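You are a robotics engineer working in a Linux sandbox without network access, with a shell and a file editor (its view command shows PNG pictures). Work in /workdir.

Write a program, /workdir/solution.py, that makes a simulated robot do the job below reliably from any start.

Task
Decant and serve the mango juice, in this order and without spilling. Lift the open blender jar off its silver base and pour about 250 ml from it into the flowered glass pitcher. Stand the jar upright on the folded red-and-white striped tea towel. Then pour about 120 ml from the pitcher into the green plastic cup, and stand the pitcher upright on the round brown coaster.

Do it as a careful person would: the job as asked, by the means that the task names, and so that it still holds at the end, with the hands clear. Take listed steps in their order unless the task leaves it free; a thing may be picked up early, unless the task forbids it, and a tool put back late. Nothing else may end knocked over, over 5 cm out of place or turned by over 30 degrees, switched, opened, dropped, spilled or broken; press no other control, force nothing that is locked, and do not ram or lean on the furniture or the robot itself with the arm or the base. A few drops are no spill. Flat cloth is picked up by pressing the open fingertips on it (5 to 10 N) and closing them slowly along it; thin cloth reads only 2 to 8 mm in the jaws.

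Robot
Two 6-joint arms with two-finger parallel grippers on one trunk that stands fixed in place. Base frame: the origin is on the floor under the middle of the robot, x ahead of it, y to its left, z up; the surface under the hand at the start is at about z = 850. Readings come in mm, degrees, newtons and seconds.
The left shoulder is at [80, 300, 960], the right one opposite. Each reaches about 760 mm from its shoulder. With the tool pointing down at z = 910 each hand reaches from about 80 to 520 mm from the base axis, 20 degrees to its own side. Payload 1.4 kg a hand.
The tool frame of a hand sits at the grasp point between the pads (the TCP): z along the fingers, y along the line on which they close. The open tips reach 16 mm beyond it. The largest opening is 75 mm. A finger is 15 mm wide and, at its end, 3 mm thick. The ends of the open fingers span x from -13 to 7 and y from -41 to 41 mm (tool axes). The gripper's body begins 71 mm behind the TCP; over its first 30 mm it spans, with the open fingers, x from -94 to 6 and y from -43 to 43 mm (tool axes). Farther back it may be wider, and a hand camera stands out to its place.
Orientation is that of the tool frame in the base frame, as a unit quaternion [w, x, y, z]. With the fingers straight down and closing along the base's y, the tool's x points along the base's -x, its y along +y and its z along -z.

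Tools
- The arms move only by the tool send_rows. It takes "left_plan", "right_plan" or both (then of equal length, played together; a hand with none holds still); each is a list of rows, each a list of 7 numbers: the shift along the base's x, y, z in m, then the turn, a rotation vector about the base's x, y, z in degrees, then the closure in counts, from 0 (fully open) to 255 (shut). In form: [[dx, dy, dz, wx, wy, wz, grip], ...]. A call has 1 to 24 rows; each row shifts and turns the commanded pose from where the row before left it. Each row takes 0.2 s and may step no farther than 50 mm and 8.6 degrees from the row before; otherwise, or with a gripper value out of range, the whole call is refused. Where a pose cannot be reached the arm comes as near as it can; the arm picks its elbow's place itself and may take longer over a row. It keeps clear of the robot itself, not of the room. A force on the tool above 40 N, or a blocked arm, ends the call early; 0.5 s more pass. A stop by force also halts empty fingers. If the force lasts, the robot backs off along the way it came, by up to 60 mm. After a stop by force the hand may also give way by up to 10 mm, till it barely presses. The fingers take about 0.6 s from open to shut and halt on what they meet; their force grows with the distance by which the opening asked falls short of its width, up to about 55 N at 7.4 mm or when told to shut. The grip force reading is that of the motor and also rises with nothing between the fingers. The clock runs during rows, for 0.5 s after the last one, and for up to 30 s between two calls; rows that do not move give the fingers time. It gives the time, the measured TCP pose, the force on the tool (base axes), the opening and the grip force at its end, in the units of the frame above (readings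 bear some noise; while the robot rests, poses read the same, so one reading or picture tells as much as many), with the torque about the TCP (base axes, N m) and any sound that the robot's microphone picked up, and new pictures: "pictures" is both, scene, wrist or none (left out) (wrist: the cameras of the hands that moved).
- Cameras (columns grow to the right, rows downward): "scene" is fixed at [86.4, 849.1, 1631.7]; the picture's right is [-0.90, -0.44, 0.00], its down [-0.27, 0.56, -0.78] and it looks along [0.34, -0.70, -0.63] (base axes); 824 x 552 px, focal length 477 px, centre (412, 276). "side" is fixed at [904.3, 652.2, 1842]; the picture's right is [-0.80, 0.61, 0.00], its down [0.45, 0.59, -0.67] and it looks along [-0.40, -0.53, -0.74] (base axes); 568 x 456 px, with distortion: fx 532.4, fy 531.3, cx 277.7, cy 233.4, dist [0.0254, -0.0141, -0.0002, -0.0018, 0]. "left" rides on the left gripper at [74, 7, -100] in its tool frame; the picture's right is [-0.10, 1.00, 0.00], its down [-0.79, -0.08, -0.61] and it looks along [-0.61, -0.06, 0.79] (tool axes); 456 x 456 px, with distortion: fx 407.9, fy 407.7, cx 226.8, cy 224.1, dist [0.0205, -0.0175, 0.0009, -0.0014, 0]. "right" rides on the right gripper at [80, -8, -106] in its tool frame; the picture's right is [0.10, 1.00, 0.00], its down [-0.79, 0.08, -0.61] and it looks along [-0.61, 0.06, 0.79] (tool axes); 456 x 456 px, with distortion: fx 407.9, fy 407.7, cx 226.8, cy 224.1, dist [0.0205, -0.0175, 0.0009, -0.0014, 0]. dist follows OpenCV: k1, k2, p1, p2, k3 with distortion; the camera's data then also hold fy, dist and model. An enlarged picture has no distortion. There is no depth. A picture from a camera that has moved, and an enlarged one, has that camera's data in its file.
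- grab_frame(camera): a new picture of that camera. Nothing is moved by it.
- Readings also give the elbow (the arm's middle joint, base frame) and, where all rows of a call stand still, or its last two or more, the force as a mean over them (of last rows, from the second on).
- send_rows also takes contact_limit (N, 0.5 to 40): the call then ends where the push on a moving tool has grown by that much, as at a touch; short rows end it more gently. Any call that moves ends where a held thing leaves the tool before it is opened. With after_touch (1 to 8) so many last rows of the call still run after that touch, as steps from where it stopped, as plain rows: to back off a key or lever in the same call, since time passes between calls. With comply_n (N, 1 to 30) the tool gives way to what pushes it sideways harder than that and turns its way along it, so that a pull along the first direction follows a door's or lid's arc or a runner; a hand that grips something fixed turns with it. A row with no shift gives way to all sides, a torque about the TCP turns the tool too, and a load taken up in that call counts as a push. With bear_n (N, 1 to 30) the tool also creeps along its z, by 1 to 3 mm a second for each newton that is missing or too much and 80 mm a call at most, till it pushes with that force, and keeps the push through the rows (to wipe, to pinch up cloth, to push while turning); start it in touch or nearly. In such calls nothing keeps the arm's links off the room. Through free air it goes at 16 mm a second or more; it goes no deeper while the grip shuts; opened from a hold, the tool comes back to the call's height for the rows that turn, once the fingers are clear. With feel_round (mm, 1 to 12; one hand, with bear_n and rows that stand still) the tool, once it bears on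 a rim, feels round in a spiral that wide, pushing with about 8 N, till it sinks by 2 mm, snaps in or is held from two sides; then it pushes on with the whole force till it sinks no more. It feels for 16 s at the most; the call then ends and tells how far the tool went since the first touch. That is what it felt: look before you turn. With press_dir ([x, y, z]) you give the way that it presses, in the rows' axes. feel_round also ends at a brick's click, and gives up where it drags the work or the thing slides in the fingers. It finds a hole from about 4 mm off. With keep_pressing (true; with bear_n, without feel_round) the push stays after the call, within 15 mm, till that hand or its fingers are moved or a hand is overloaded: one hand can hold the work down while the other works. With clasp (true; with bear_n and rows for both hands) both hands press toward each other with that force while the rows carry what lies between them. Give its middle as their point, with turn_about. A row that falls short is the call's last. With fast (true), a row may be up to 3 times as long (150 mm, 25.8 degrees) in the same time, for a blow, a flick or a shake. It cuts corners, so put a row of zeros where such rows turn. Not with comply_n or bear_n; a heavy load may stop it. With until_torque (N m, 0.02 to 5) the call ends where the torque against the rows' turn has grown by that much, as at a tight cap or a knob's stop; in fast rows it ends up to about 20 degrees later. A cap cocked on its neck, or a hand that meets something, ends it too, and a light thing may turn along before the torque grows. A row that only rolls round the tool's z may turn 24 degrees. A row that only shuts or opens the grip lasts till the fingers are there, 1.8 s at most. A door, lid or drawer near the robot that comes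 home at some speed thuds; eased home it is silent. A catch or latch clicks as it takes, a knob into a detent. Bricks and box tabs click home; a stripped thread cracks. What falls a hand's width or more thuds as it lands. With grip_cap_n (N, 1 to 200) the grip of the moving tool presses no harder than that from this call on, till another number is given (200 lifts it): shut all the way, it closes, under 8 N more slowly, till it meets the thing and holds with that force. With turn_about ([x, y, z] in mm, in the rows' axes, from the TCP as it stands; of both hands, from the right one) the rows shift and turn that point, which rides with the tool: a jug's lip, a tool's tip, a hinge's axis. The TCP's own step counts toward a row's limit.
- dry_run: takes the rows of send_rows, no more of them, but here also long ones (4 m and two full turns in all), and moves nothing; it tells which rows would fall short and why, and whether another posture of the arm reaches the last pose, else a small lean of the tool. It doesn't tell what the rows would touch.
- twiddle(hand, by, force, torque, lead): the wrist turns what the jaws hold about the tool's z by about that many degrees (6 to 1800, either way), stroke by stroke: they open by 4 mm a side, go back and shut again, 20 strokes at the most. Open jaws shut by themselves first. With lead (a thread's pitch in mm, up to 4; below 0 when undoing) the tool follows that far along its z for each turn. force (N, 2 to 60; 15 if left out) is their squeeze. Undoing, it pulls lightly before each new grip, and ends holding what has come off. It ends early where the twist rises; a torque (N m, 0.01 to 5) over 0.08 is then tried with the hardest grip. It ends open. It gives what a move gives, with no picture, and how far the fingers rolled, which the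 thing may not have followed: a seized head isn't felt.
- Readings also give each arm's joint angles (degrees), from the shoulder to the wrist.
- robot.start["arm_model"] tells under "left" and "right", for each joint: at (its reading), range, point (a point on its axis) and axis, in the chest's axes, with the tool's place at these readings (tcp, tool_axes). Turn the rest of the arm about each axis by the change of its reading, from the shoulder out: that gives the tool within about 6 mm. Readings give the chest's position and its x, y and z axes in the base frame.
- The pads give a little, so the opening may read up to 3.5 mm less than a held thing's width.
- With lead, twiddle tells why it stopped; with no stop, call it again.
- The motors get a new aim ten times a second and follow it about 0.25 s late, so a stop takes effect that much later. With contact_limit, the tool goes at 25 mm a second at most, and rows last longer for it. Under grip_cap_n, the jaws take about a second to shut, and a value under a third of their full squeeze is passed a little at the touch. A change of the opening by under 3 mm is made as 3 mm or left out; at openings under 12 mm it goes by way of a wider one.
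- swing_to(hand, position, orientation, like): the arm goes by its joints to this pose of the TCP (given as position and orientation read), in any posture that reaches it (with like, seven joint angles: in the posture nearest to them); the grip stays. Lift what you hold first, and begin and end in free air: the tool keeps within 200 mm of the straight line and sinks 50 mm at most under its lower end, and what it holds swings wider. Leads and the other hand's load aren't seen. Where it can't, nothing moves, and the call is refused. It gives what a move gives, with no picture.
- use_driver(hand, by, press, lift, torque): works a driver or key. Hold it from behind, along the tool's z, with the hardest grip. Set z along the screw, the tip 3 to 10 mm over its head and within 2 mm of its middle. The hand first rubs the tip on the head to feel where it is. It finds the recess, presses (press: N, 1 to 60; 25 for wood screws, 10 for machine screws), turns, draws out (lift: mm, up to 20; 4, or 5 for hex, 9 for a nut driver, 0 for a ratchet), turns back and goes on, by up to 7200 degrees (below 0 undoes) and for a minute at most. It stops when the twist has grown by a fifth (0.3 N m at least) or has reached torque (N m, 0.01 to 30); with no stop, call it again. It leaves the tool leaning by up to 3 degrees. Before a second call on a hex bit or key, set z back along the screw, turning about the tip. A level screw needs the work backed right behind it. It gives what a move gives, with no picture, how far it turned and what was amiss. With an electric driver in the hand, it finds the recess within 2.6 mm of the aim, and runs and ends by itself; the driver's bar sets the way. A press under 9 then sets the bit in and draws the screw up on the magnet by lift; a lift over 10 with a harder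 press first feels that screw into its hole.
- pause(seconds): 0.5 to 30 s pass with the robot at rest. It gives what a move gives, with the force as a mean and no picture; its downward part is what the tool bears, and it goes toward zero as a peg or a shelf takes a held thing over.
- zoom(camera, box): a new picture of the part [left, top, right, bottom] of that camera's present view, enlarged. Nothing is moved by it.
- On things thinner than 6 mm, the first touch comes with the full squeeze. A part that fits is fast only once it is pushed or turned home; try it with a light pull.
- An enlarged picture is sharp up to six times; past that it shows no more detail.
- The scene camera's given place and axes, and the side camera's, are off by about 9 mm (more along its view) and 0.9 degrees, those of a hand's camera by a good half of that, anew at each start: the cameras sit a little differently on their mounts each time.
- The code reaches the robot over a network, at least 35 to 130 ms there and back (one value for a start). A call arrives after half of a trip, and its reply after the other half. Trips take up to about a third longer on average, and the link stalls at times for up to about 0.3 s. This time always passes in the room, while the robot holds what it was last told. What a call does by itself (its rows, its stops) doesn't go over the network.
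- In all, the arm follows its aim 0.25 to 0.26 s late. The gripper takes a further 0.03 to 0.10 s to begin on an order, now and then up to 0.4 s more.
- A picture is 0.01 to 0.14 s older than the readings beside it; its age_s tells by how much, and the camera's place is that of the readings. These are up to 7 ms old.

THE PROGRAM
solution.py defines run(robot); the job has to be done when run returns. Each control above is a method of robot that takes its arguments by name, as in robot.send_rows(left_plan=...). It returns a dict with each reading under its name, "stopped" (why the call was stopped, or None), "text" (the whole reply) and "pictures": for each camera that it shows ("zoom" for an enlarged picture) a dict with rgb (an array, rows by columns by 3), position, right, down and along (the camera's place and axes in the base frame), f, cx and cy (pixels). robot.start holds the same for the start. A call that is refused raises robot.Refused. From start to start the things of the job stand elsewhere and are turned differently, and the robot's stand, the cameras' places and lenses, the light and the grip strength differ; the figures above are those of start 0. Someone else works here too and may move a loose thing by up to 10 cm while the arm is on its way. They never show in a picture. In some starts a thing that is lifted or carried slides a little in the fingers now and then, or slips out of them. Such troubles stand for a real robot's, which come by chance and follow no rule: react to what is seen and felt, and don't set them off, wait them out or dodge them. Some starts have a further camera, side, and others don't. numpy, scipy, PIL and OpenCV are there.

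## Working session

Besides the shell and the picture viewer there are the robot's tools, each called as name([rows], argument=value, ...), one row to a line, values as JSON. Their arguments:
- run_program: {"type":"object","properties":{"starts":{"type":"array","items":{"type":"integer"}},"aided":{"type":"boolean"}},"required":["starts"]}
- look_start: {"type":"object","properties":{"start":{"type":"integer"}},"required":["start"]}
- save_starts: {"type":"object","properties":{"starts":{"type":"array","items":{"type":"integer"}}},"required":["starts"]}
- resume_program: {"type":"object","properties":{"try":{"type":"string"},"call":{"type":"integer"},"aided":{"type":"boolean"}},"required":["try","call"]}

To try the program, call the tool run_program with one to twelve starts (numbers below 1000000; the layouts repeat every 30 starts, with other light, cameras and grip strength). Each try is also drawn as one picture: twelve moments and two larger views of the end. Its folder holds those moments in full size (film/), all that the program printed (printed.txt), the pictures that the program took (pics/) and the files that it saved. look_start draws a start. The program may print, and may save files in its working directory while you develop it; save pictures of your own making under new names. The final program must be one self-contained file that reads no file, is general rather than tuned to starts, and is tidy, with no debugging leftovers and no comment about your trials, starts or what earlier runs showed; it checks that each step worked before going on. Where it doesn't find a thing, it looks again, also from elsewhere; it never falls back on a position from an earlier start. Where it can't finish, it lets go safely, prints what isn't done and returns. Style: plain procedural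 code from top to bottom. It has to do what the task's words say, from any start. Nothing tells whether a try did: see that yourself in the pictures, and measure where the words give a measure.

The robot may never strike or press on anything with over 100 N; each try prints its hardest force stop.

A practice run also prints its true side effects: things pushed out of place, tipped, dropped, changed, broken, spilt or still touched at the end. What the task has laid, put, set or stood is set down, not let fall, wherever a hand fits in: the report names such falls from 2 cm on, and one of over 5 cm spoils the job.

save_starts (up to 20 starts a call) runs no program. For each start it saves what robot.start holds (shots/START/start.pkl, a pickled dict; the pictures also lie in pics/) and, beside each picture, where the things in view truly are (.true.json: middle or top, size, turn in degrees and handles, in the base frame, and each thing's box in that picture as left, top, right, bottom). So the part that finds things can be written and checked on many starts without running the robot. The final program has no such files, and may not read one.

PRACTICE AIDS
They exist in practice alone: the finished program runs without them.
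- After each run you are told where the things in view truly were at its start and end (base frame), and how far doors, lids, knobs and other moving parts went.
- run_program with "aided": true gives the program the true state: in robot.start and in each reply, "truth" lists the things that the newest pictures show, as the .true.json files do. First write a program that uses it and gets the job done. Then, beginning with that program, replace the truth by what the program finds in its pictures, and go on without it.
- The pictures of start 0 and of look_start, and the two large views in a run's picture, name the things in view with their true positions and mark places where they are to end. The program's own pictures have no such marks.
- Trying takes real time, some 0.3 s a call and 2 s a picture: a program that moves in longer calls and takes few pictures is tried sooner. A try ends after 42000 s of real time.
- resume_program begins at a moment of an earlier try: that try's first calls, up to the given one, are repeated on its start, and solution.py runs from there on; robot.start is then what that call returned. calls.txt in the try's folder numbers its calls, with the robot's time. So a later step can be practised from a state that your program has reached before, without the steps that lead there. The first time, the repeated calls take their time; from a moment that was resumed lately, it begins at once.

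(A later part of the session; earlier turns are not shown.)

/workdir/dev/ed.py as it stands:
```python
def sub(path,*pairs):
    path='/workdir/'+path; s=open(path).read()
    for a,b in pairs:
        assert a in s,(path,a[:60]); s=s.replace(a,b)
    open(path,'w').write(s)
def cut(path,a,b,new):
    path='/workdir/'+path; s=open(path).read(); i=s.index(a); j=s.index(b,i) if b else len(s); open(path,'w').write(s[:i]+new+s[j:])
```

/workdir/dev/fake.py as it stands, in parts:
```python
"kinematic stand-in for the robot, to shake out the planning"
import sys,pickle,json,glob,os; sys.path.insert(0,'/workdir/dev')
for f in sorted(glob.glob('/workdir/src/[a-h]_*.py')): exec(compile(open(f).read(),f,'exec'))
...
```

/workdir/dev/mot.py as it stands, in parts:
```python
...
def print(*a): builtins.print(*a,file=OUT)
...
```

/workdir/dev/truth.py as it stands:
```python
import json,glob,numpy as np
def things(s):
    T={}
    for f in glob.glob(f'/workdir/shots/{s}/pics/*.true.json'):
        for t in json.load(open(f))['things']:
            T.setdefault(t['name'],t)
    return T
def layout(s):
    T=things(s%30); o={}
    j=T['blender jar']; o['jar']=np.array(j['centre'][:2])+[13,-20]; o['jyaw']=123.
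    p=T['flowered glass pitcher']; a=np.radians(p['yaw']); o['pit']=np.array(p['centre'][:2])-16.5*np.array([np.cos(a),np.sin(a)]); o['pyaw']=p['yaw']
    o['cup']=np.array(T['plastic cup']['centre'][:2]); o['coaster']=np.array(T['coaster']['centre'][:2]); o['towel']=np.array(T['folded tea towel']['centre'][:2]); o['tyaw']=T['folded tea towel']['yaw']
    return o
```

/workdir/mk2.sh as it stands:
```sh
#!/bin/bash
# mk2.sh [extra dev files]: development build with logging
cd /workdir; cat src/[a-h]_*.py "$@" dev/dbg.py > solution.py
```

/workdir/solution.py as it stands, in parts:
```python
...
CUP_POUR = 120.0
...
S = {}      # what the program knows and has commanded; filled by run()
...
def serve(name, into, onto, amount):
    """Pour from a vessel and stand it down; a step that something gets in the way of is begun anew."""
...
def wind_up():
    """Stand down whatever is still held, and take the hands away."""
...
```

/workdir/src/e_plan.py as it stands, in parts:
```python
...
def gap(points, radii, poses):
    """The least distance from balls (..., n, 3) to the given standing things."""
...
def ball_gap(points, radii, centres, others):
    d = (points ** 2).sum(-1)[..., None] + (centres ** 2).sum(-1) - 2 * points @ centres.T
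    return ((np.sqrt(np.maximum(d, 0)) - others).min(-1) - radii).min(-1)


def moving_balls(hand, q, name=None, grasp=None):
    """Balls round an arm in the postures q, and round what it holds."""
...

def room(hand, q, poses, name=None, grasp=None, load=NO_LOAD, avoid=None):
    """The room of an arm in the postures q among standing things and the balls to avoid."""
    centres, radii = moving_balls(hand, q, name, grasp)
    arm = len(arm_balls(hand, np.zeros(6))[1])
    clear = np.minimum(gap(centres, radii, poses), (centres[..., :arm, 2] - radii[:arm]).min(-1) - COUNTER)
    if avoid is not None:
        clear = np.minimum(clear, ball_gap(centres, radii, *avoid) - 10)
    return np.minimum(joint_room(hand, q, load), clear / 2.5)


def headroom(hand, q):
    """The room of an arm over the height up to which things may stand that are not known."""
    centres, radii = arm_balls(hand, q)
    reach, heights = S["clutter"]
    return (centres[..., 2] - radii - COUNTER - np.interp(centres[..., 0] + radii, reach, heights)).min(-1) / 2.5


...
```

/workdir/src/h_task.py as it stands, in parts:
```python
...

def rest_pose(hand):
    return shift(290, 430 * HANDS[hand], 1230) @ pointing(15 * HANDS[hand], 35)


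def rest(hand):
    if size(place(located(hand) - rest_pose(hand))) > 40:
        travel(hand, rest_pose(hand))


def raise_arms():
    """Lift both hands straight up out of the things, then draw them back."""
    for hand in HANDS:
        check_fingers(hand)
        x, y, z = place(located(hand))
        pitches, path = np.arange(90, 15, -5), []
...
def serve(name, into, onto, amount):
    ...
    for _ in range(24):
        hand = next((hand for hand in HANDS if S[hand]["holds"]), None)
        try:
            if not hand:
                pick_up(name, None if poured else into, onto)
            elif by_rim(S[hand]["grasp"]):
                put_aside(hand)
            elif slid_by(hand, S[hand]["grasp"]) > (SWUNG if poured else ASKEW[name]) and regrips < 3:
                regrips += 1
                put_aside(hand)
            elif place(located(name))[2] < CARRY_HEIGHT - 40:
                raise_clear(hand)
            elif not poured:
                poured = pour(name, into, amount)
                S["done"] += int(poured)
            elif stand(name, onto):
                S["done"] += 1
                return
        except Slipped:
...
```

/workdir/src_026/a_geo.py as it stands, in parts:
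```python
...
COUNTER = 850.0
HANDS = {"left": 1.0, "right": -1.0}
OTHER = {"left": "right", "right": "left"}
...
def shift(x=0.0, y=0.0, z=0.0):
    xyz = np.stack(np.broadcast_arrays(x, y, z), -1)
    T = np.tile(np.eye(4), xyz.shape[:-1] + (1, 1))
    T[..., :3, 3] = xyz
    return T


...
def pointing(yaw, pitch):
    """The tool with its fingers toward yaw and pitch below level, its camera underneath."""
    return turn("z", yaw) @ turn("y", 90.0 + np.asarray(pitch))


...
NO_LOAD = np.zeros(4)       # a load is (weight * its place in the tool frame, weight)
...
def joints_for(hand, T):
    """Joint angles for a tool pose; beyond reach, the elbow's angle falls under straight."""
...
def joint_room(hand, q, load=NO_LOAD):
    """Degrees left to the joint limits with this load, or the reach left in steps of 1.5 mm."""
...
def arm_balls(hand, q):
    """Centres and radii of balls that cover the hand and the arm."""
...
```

```bash
cd /workdir && export OMP_NUM_THREADS=1 && for s in pitcher,pour,42,85 jar,check_hold,27,0 jar,pour,-27,0; do echo == $s; SWING=$s python3 dev/fake.py $(seq 0 29) 2>&1 | sed -E 's/ \| [lr] [^ ]*v[0-9.]+ el-?[0-9]+ d[0-9]+//g; s/LO( [a-z][a-z][0-9]+)+//; s/cpu.*//' | cut -c1-250 | awk '/^[0-9]+ +SW \[down [a-z]+ share 1.00 tilt [0-9]+ off 0\] +shift/ {n++; next} {print} END {print n, "plain"}'; done
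```

```text
== pitcher,pour,42,85
2   SW [down pitcher share 1.00 tilt 49 off 0]
   tight left -23.5 9.5 {'cup': 291, 'jar': 107, 'pitcher': 107, 'blender': 381, 'glass 0': 411, 'glass 1': 473, 'glass 2': 500, 'glass 3': 500} arm -49 [-24. -19. -13.  -6.   1.   8.  12.  17.  24.  31.  29.  26.  24.  22.
  20.  18.  17.  16.  15.  14.] ['serve', 'pick_up', 'rest', 'travel', 'go']  shift 0 [339 t339] 
22   SW [down pitcher share 1.00 tilt 49 off 0]
   tight left -7.5 13.6 {'cup': 342, 'jar': 73, 'pitcher': 202, 'blender': 347, 'glass 0': 449, 'glass 1': 500, 'glass 2': 500, 'glass 3': 500} arm -9 [-8. -5. -0.  7. 16. 26. 26. 25. 24. 23. 22. 21. 20. 19. 18. 17. 16. 15.
 15. 14. 14.] ['serve', 'pick_up', 'rest', 'travel', 'go']  shift 0 [347 t356] 
23 
   tight left -0.2 13.6 {'cup': 500, 'jar': 129, 'pitcher': 500, 'blender': 500, 'glass 0': 500, 'glass 1': 500, 'glass 2': 500, 'glass 3': 500} arm 9 [16. 16. 16. 16. 15. 14. 11.  8.  5.  3.  1. -0. -0.  0.  0.  1.  2.] ['serve', 'stand', 'rest', 't
27 plain
== jar,check_hold,27,0
1    shift 1 [335 t332] 
0    shift 1 [335 t330] 
2    shift 0 [280 t280] 
3    shift 0 [279 t290] 
4    shift 0 [292 t292] 
5    shift 0 [287 t290] 
6    shift 1 [333 t323] 
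7    shift 1 [332 t323] 
8    shift 1 [330 t314] 
9    shift 1 [333 t325] 
10    shift 0 [287 t289] 
11    shift 1 [334 t338] 
12    shift 0 [286 t287] 
13    shift 1 [327 t326] 
14    shift 1 [334 t340] 
15    shift 0 [287 t287] 
16    shift 1 [338 t319] 
17    shift 1 [332 t334] 
18    shift 1 [341 t340] 
19    shift 1 [331 t312] 
21    shift 0 [283 t289] 
20    shift 1 [332 t316] 
22    shift 0 [288 t294] 
23 
   tight left -0.2 13.6 {'cup': 500, 'jar': 129, 'pitcher': 500, 'blender': 500, 'glass 0': 500, 'glass 1': 500, 'glass 2': 500, 'glass 3': 500} arm 9 [16. 16. 16. 16. 15. 14. 11.  8.  5.  3.  1. -0. -0.  0.  0.  1.  2.] ['serve', 'stand', 'rest', 't
24    shift 0 [285 t293] 
25    shift 0 [290 t287] 
26    shift 1 [333 t328] 
27    shift 0 [289 t284] 
28    shift 1 [335 t332] 
29    shift 1 [338 t327] 
 plain
== jar,pour,-27,0
1  SW
   tight right -17.5 26.7 {'cup': 320, 'pitcher': 79, 'glass 0': 345, 'glass 1': 446, 'glass 2': 500, 'glass 3': 500} arm -34 [ 27.  28.  29.  31.  26.  21.  15.   8.   1.  -6.  -8. -12. -13. -14.
 -16. -16. -18.] ['run', 'serve', 'put_aside', 'travel', 'go']
   tight right -19.4 21.9 {'cup': 412, 'pitcher': 265, 'glass 0': 500, 'glass 1': 500, 'glass 2': 500, 'glass 3': 500} arm -39 [-18. -19. -18. -15. -11. -10.  -9.  -9.  -8.  -6.  -4.  -2.] ['job', 'run', 'serve', 'put_aside', 'slide'] [down jar share
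8  SW
   tight right -23.6 24.0 {'cup': 315, 'pitcher': 49, 'glass 0': 316, 'glass 1': 426, 'glass 2': 500, 'glass 3': 500} arm -49 [ 20.  24.  25.  25.  24.  18.  13.   8.   2.  -4.  -9. -14. -18. -21.
 -24.] ['run', 'serve', 'put_aside', 'travel', 'go']
   tight right -22.7 21.7 {'cup': 326, 'pitcher': 274, 'glass 0': 444, 'glass 1': 470, 'glass 2': 500, 'glass 3': 500} arm -47 [-23. -21. -19. -16. -15. -14. -13. -10.  -8.  -6.  -5.  -5.] ['job', 'run', 'serve', 'put_aside', 'slide'] [down jar share
   tight right -8.1 32.5 {'cup': 315, 'jar': -4, 'pitcher': 220, 'blender': 350, 'glass 0': 401, 'glass 1': 452, 'glass 2': 500, 'glass 3': 500} arm -10 [-6. -6. -7. -8. -8. -3. -1.  7. 20. 32. 40. 41. 40. 40. 40. 39. 39.] ['serve', 'pick_up', 'rest'
23  SW
   tight right -28.4 22.8 {'cup': 197, 'pitcher': 75, 'glass 0': 266, 'glass 1': 378, 'glass 2': 495, 'glass 3': 500} arm -61 [ 23.  23.  23.  23.  23.  23.  23.  17.   8.  -1.  -8. -14. -17. -19.
 -21. -23. -26. -28.] ['run', 'serve', 'put_aside', 'travel', 'go']
   tight right -28.6 14.4 {'cup': 227, 'pitcher': 347, 'glass 0': 451, 'glass 1': 477, 'glass 2': 500, 'glass 3': 500} arm -61 [-29. -28. -27. -26. -27. -27. -24. -21. -21. -22. -22. -21.] ['job', 'run', 'serve', 'put_aside', 'slide'] [down jar share
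   tight right -19.7 28.9 {'cup': 219, 'jar': -34, 'pitcher': 225, 'blender': 323, 'glass 0': 396, 'glass 1': 448, 'glass 2': 500, 'glass 3': 500} arm -39 [-20. -17. -13. -13. -14.  -9.  -2.   6.   7.   1.   3.  10.  19.  28.
  32.  32.  32.  32.] ['serve', 'pick_up', 'rest', 'travel', 'go']   shift 1 [382 t386] 
27 plain
```

```bash
cd /workdir && export OMP_NUM_THREADS=1 && python3 - <<'E'
import sys; sys.path.insert(0,'/workdir/dev')
from ed import *
sub('src/h_task.py',('''                regrips += 1
''','''                regrips += 1
                rest(OTHER[hand])
'''))
E
for s in jar,grip_and_lift,27,0 jar,pour,-27,0 jar,raise_clear,-27,0; do echo == $s; SWING=$s python3 dev/fake.py $(seq 0 29) 2>&1 | sed -E 's/ \| [lr] [^ ]*v[0-9.]+ el-?[0-9]+ d[0-9]+//g; s/LO( [a-z][a-z][0-9]+)+//; s/cpu.*//' | cut -c1-250 | awk '/^[0-9]+ +SW \[down [a-z]+ share 1.00 tilt [0-9]+ off 0\] +shift/ {n++; next} {print} END {print n, "plain"}' | head -30; done
```

```text
== jar,grip_and_lift,27,0
8  SW
   tight right -11.4 11.5 {'cup': 284, 'pitcher': 133, 'glass 0': 367, 'glass 1': 426, 'glass 2': 500, 'glass 3': 500} arm -19 [ 19.  18.  18.  16.  15.  15.  16.  16.  16.  10.   3.  -3.  -7. -11.] ['run', 'serve', 'put_aside', 'travel', 'go']
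   tight right -10.2 12.6 {'cup': 308, 'pitcher': 271, 'glass 0': 419, 'glass 1': 455, 'glass 2': 500, 'glass 3': 500} arm -16 [-10.  -8.  -5.  -2.   3.   8.  13.  18.  22.  25.  23.  20.] ['job', 'run', 'serve', 'put_aside', 'slide'] [down jar share
29 plain
== jar,pour,-27,0
23  SW
   tight right -2.5 14.4 {'cup': 227, 'pitcher': 347, 'glass 0': 451, 'glass 1': 477, 'glass 2': 500, 'glass 3': 500} arm 4 [ 1.  0. -1. -1. -2. -2. -1. -1. -2. -2. -2. -2.] ['job', 'run', 'serve', 'put_aside', 'slide'] [down jar share 1.00 tilt 27 o
29 plain
== jar,raise_clear,-27,0
0    shift 1 [335 t330] 
1    shift 1 [335 t332] 
3    shift 0 [279 t290] 
2    shift 0 [280 t280] 
4    shift 0 [292 t292] 
5    shift 0 [287 t290] 
7    shift 1 [332 t323] 
6    shift 1 [333 t323] 
8    shift 1 [330 t314] 
9    shift 1 [333 t325] 
10    shift 0 [287 t289] 
11    shift 1 [334 t338] 
12    shift 0 [286 t287] 
13    shift 1 [327 t326] 
14    shift 1 [334 t340] 
15    shift 0 [287 t287] 
16    shift 1 [338 t319] 
17    shift 1 [332 t334] 
18    shift 1 [341 t340] 
19    shift 1 [331 t312] 
20    shift 1 [332 t316] 
21    shift 0 [283 t289] 
22    shift 0 [288 t294] 
23 
   tight left -0.2 13.6 {'cup': 500, 'jar': 129, 'pitcher': 500, 'blender': 500, 'glass 0': 500, 'glass 1': 500, 'glass 2': 500, 'glass 3': 500} arm 9 [16. 16. 16. 16. 15. 14. 11.  8.  5.  3.  1. -0. -0.  0.  0.  1.  2.] ['serve', 'stand', 'rest', 't
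24    shift 0 [285 t293] 
25    shift 0 [290 t287] 
27    shift 0 [289 t284] 
26    shift 1 [333 t328] 
28    shift 1 [335 t332] 
```

```bash
cd /workdir && export OMP_NUM_THREADS=1 && python3 - <<'E'
import sys; sys.path.insert(0,'/workdir/dev')
from ed import *
sub('src/h_task.py',('''def rest_pose(hand):
    return shift(290, 430 * HANDS[hand], 1230) @ pointing(15 * HANDS[hand], 35)


''',''))
cut('src/e_plan.py','def room(','def headroom','''def rest_pose(hand):
    return shift(290, 430 * HANDS[hand], 1230) @ pointing(15 * HANDS[hand], 35)


def room(hand, q, poses, name=None, grasp=None, load=NO_LOAD, avoid=None):
    """The room of an arm in the postures q among standing things and the balls to avoid, or the resting arm."""
    centres, radii = moving_balls(hand, q, name, grasp)
    arm = len(arm_balls(hand, np.zeros(6))[1])
    avoid = avoid or arm_balls(OTHER[hand], joints_for(OTHER[hand], rest_pose(OTHER[hand])))
    clear = np.minimum(gap(centres, radii, poses), (centres[..., :arm, 2] - radii[:arm]).min(-1) - COUNTER)
    return np.minimum(joint_room(hand, q, load), np.minimum(clear, ball_gap(centres, radii, *avoid) - 10) / 2.5)


''')
E
for s in jar,grip_and_lift,27,0 jar,pour,-27,0 pitcher,pour,42,85 none,x,0,0; do echo == $s; SWING=$s python3 dev/fake.py $(seq 0 29) 2>&1 | sed -E 's/ \| [lr] [^ ]*v[0-9.]+ el-?[0-9]+ d[0-9]+//g; s/LO( [a-z][a-z][0-9]+)+//; s/pics.*//' | cut -c1-250 | awk '/^[0-9]+ +(SW \[down [a-z]+ share 1.00 tilt [0-9]+ off 0\])? +shift/ {n++; l=$0; next} {print} END {print n, "plain", l}' | head -30; done
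```

```text
== jar,grip_and_lift,27,0
30 plain 28  SW [down jar share 1.00 tilt 27 off 0]   shift 1 [391 t381] cpu 11 real 12 
== jar,pour,-27,0
30 plain 29  SW [down jar share 1.00 tilt 27 off 0]   shift 1 [391 t376] cpu 11 real 11 
== pitcher,pour,42,85
30 plain 29   SW [down pitcher share 1.00 tilt 54 off 0]  shift 1 [394 t394] cpu 10 real 10 
== none,x,0,0
Still running in the background as job /tmp/bash_jobs.1000/1b3f69ddf02a (pid 9770).
```

```bash
cd /workdir && sleep 60; cat /tmp/bash_jobs.1000/1b3f69ddf02a/stdout | tail -5; cat > dev/x_serve.py <<'E'
def experiment():
    S["done"]=2
    try: serve("pitcher","cup","coaster",CUP_POUR)
    except (GiveUp,S["robot"].Refused) as why:
        print("Stopped",why); wind_up()
E
python3 dev/resume.py 026_start50 322 dev/x_serve.py && python3 -m py_compile solution.py
```

```text
30 plain 29  SW [down jar share 1.00 tilt 27 off 0]   shift 1 [391 t376] cpu 11 real 11 
== pitcher,pour,42,85
30 plain 29   SW [down pitcher share 1.00 tilt 54 off 0]  shift 1 [394 t394] cpu 10 real 10 
== none,x,0,0
30 plain 29    shift 1 [338 t327] cpu 9 real 9 
```

resume_program(try="026_start50", call=322, aided=true)

```text
start 50: the program ran to its end; ended at 666 s after 215 calls; force stops 0; side effects: none; picture: runs/027_start50/film.png
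truly, at the start (base frame, mm): blender jar middle [777.0, 370.0, 1116.0], turned 123.0 degrees; flowered glass pitcher middle [550.0, 195.0, 958.0], turned -90.0 degrees; folded tea towel middle [430.0, 534.0, 858.0], turned -8.0 degrees; plastic cup middle [370.0, 145.0, 900.0], turned -143.0 degrees; coaster middle [379.0, 274.0, 853.0], turned -101.0 degrees; drinking glass middle [640.0, -220.0, 912.0], turned -50.0 degrees; blender speed dial middle [695.0, 350.0, 936.0], turned to 0.0 degrees (shut 0.0, open 120.0); drinking glass middle [625.0, -100.0, 912.0], turned -70.0 degrees; drinking glass middle [635.0, 20.0, 912.0], turned -90.0 degrees; blender base middle [790.0, 350.0, 931.0], turned -90.0 degrees; left counter cupboard door middle [364.0, 293.0, 485.0], turned to 0.0 degrees (shut 0.0, open 108.0); right counter cupboard door middle [364.0, -193.0, 485.0], turned to 0.0 degrees (shut 0.0, open 108.0); mango middle [718.0, 598.0, 883.0], turned -28.0 degrees
truly, at the end (base frame, mm): blender jar middle [425.0, 556.0, 983.0], turned 118.0 degrees; flowered glass pitcher middle [374.0, 269.0, 964.0], turned -143.0 degrees; folded tea towel middle [434.0, 534.0, 858.0], turned -9.0 degrees; plastic cup middle [370.0, 145.0, 900.0], turned -143.0 degrees; coaster middle [379.0, 274.0, 853.0], turned -100.0 degrees; blender rotor middle [436.0, 535.0, 907.0], turned to -1.3 degrees (shut 0.0, open 360.0)
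truly, parts that move: blender speed dial turns from 0 (shut) to 120 (open) degrees: 0 at the start, 0 to 0 on the way, 0 at the end; left counter cupboard door turns from 0 (shut) to 108 (open) degrees: 0 at the start, 0 to 0 on the way, 0 at the end; right counter cupboard door turns from 0 (shut) to 108 (open) degrees: 0 at the start, 0 to 0 on the way, 0 at the end; top counter drawer slides from 0 (shut) to 475 (open) mm: 0 at the start, 0 to 0 on the way, 0 at the end; safety pin slides from 0 (shut) to 5 (open) mm: -0 at the start, -0 to -0 on the way, -0 at the end; drive coupling turns from 0 (shut) to 360 (open) degrees: -0 at the start, -0 to -0 on the way, -0 at the end; blender rotor turns from 0 (shut) to 360 (open) degrees: -1.3 at the start, -1.3 to -1.3 on the way, -1.3 at the end
```

```bash
cd /workdir; cut -c1-190 runs/027_start50/out.txt; cat runs/027_start50/printed.txt
```

```text
[322 t0] > raise_clear right
[323 t384]  GRIP right 13.0 60.1
[323 t384]  > check_hold right
[326 t384]   > find_in_jaws pitcher 10.0
[326 t384]     see pitcher held ri-12 sc-40 si-27  d88/88.7 BIG tilt 44.9 w13.0 slid [43, -1, 80]
[326 t384] > put_aside right
[327 t393]  > raise_clear right
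[328 t395]   > check_hold right
[331 t395]      see pitcher held ri6 sc20 si13  d2/1.0  tilt 45.0 w13.0 slid [43, 0, 81]
[338 t405]    see pitcher held ri4 sc21 si11  d7/0.7  tilt 44.9 w13.0 slid [43, 0, 80]
[338 t405]  > let_go right 1.0
[343 t418]   GRIP right 13.7 15.3
[344 t422]   GRIP right 13.9 12.5
[345 t427]   GRIP right 14.1 13.1
[348 t427]     see pitcher held ri16 sc27 si12  d6/6.4 BIG tilt 4.2 w14.1 slid [2, 0, 82]
[350 t432] > pick_up pitcher cup coaster
[352 t432]    see pitcher  sc27 si7  d1/1.7  
[354 t432]    see cup  sc10 si12  d0/0.0  
[356 t432]    see coaster  sc20 si21  d0/0.1  
[358 t441]  > inspect pitcher left
[362 t445]     see pitcher  sc26 si6 le16  d2/0.2  
[362 t445]  > reach_grasp left pitcher
[362 t445]   > approach left pitcher
[366 t449]      see pitcher  sc28 si6 le3  d0/0.0  
[372 t455]     see pitcher  le10 sc28 si8  d1/0.0  
[374 t458]     see pitcher  le11  d1/0.0  
[377 t461]     see pitcher  le11  d0/0.0  
[381 t465]     see pitcher  le9  d0/0.0  
[384 t468]  > grip_and_lift left pitcher 22.0
[386 t470]   > find_in_jaws pitcher 18.2
[386 t470]   < find_in_jaws False
[386 t470]     see pitcher held le8  d4/0.8  tilt 0.7 w12.0 slid [1, 1, 0]
[391 t479]   GRIP left 12.6 60.2
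[391 t479]   > check_hold left
[394 t479]      see pitcher held le15 sc17 si11  d16/13.8 BIG tilt 11.0 w12.6 slid [13, 2, 6]
[394 t479] > put_aside left
[401 t487]    see pitcher held le11 sc24 si7  d3/0.7  tilt 0.4 w12.4 slid [12, 2, 6]
[401 t487]  > let_go left 0.0
[407 t499] > pick_up pitcher cup coaster
[409 t499]    see pitcher  sc31 si7  d3/0.3  
[411 t499]    see cup  sc12 si11  d0/0.0  
[413 t499]    see coaster  sc19 si21  d0/0.1  
[413 t499]  > inspect pitcher left
[417 t506]     see pitcher  sc28 si5 le20  d0/0.1  
[417 t506]  > reach_grasp left pitcher
[417 t506]   > approach left pitcher
[421 t510]      see pitcher  sc30 si6 le11  d0/0.0  
[426 t515]     see pitcher  le11 sc31 si8  d0/0.0  
[428 t517]     see pitcher  le14  d0/0.0  
[434 t523]     see pitcher  le12  d0/0.0  
[437 t526]     see pitcher  le9  d0/0.0  
[438 t527]  > grip_and_lift left pitcher 22.0
[440 t529]   > find_in_jaws pitcher 17.7
[440 t529]   < find_in_jaws False
[440 t529]     see pitcher held le8  d3/0.9  tilt 0.7 w12.0 slid [0, 1, 0]
[445 t538]   > check_hold left
[448 t538]      see pitcher held le8 sc24 si3  d4/0.7  tilt 0.1 w12.0 slid [1, 1, 0]
[448 t538] > raise_clear left
[449 t542]  > check_hold left
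[452 t542]     see pitcher held le7 sc22 si1  d1/0.2  tilt 0.3 w12.0 slid [1, 1, 0]
[452 t542] > pour pitcher cup 120.0
[452 t542]  > approach left cup
[453 t547]  > watch_pour left cup -82.5
[458 t553]    see cup  le0 ri30 sc16 si7  d0/0.0  
[458 t553]    see pitcher held le8 ri8 sc21 si5  d6/1.1  tilt 1.1 w12.0 slid [0, 1, 0]
[464 t560]    see cup  le0 ri32 sc32 si9  d0/0.0  
[464 t560]    see pitcher held le6 ri2 sc19 si13  d9/2.1  tilt 45.6 w12.0 slid [0, 1, -2]
[469 t565]    see cup  le0 ri31 sc31 si5  d0/0.0  
[469 t565]    see pitcher held le7 ri1 sc18 si16  d2/0.2  tilt 67.2 w12.0 slid [0, 1, -2]
[469 t565]  > pour_once left cup -82.5 86.4
[478 t578]    see cup  le0 ri31 sc30 si5  d0/0.0  
[478 t578]    see pitcher held le7 ri-0 sc15 si14  d3/0.3  tilt 66.9 w12.0 slid [0, 1, -2]
[481 t578]    level cup right L78.4 c0.01 lo75 el31 V207
[481 t578]    level cup scene L46.8 c0.48 lo36 el50 V108
[481 t578]    level cup side L43.1 c0.06 lo3 el82 V98
[481 t578]    POURED cup model 104 -> 108 late 3.2 sd 5 left 144
[481 t578]  > pour_once left cup -82.5 12.1
[490 t592]    see cup  le0 ri31 sc30 si4  d0/0.0  
[490 t592]    see pitcher held le7 ri4 sc12 si12  d1/0.2  tilt 68.7 w12.0 slid [0, 1, -2]
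[493 t592]    level cup right L76.8 c0.06 lo75 el31 V202
[493 t592]    level cup scene L55.6 c0.83 lo35 el50 V134
[493 t592]    POURED cup model 126 -> 132 late 2.9 sd 5 left 120
[495 t601]  > check_hold left
[499 t601]     see pitcher held le7 sc25 si4 ri4  d5/3.4  tilt 3.9 w11.8 slid [4, 0, -2]
[499 t601] > stand pitcher coaster
[501 t609]  > approach left coaster
[505 t613]     see coaster  sc17 si4 le0  d0/0.0  
[505 t613]     see pitcher held sc20 si6 le7  d14/1.1 BIG tilt 0.6 w11.8 slid [2, 0, -1]
[512 t625]    see coaster  le0 ri11 sc22 si-6  d0/0.1  
[512 t625]    see pitcher held le8 ri13 sc18 si11  d10/2.0  tilt 1.2 w11.8 slid [4, 1, -1]
[518 t631]    see pitcher held le7 ri13 sc21 si13  d4/1.8  tilt 1.4 w11.8 slid [4, 0, -3]
[518 t631]    see coaster  le0 ri3 sc7 si-6  d0/0.0  
[523 t634]    see pitcher held le7 ri15 sc20 si13  d1/0.4  tilt 0.6 w11.8 slid [4, 0, -2]
[523 t634]  > find_again coaster
[523 t634]     cand coaster []
[523 t634]  < find_again False
[523 t634]    see coaster  le0 ri-8 sc-7 si-3 UNSEEN d0/0.0  
[523 t634]  > let_go left 0.0
[534 t652]    see pitcher  le10 ri22 sc32 si14  d6/1.7  
[534 t652]  > find_again coaster
[534 t652]     cand coaster []
[534 t652]  < find_again False
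[534 t652]    see coaster  le0 ri-7 sc-6 si-4 UNSEEN d0/0.0  
[537 t666] cpu 45 real 2173 pics 111 {'jar': 70, 'pitcher': 120, 'cup': 132}
```

View /workdir/runs/027_start50/film.png

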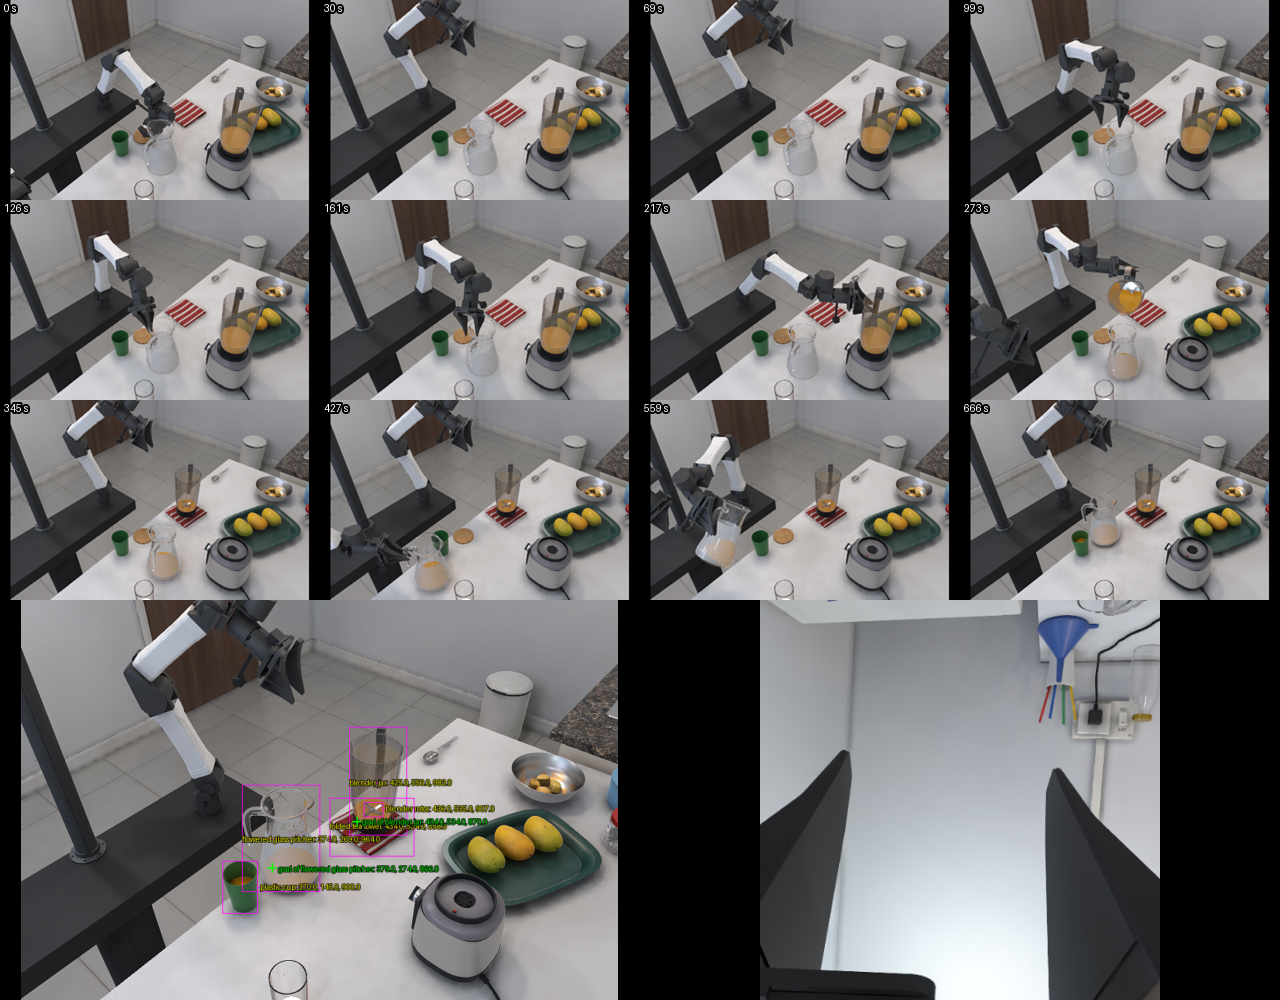

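```bash
cd /workdir && ./mk2.sh && python3 -m py_compile solution.py
```

```text
(no output)
```

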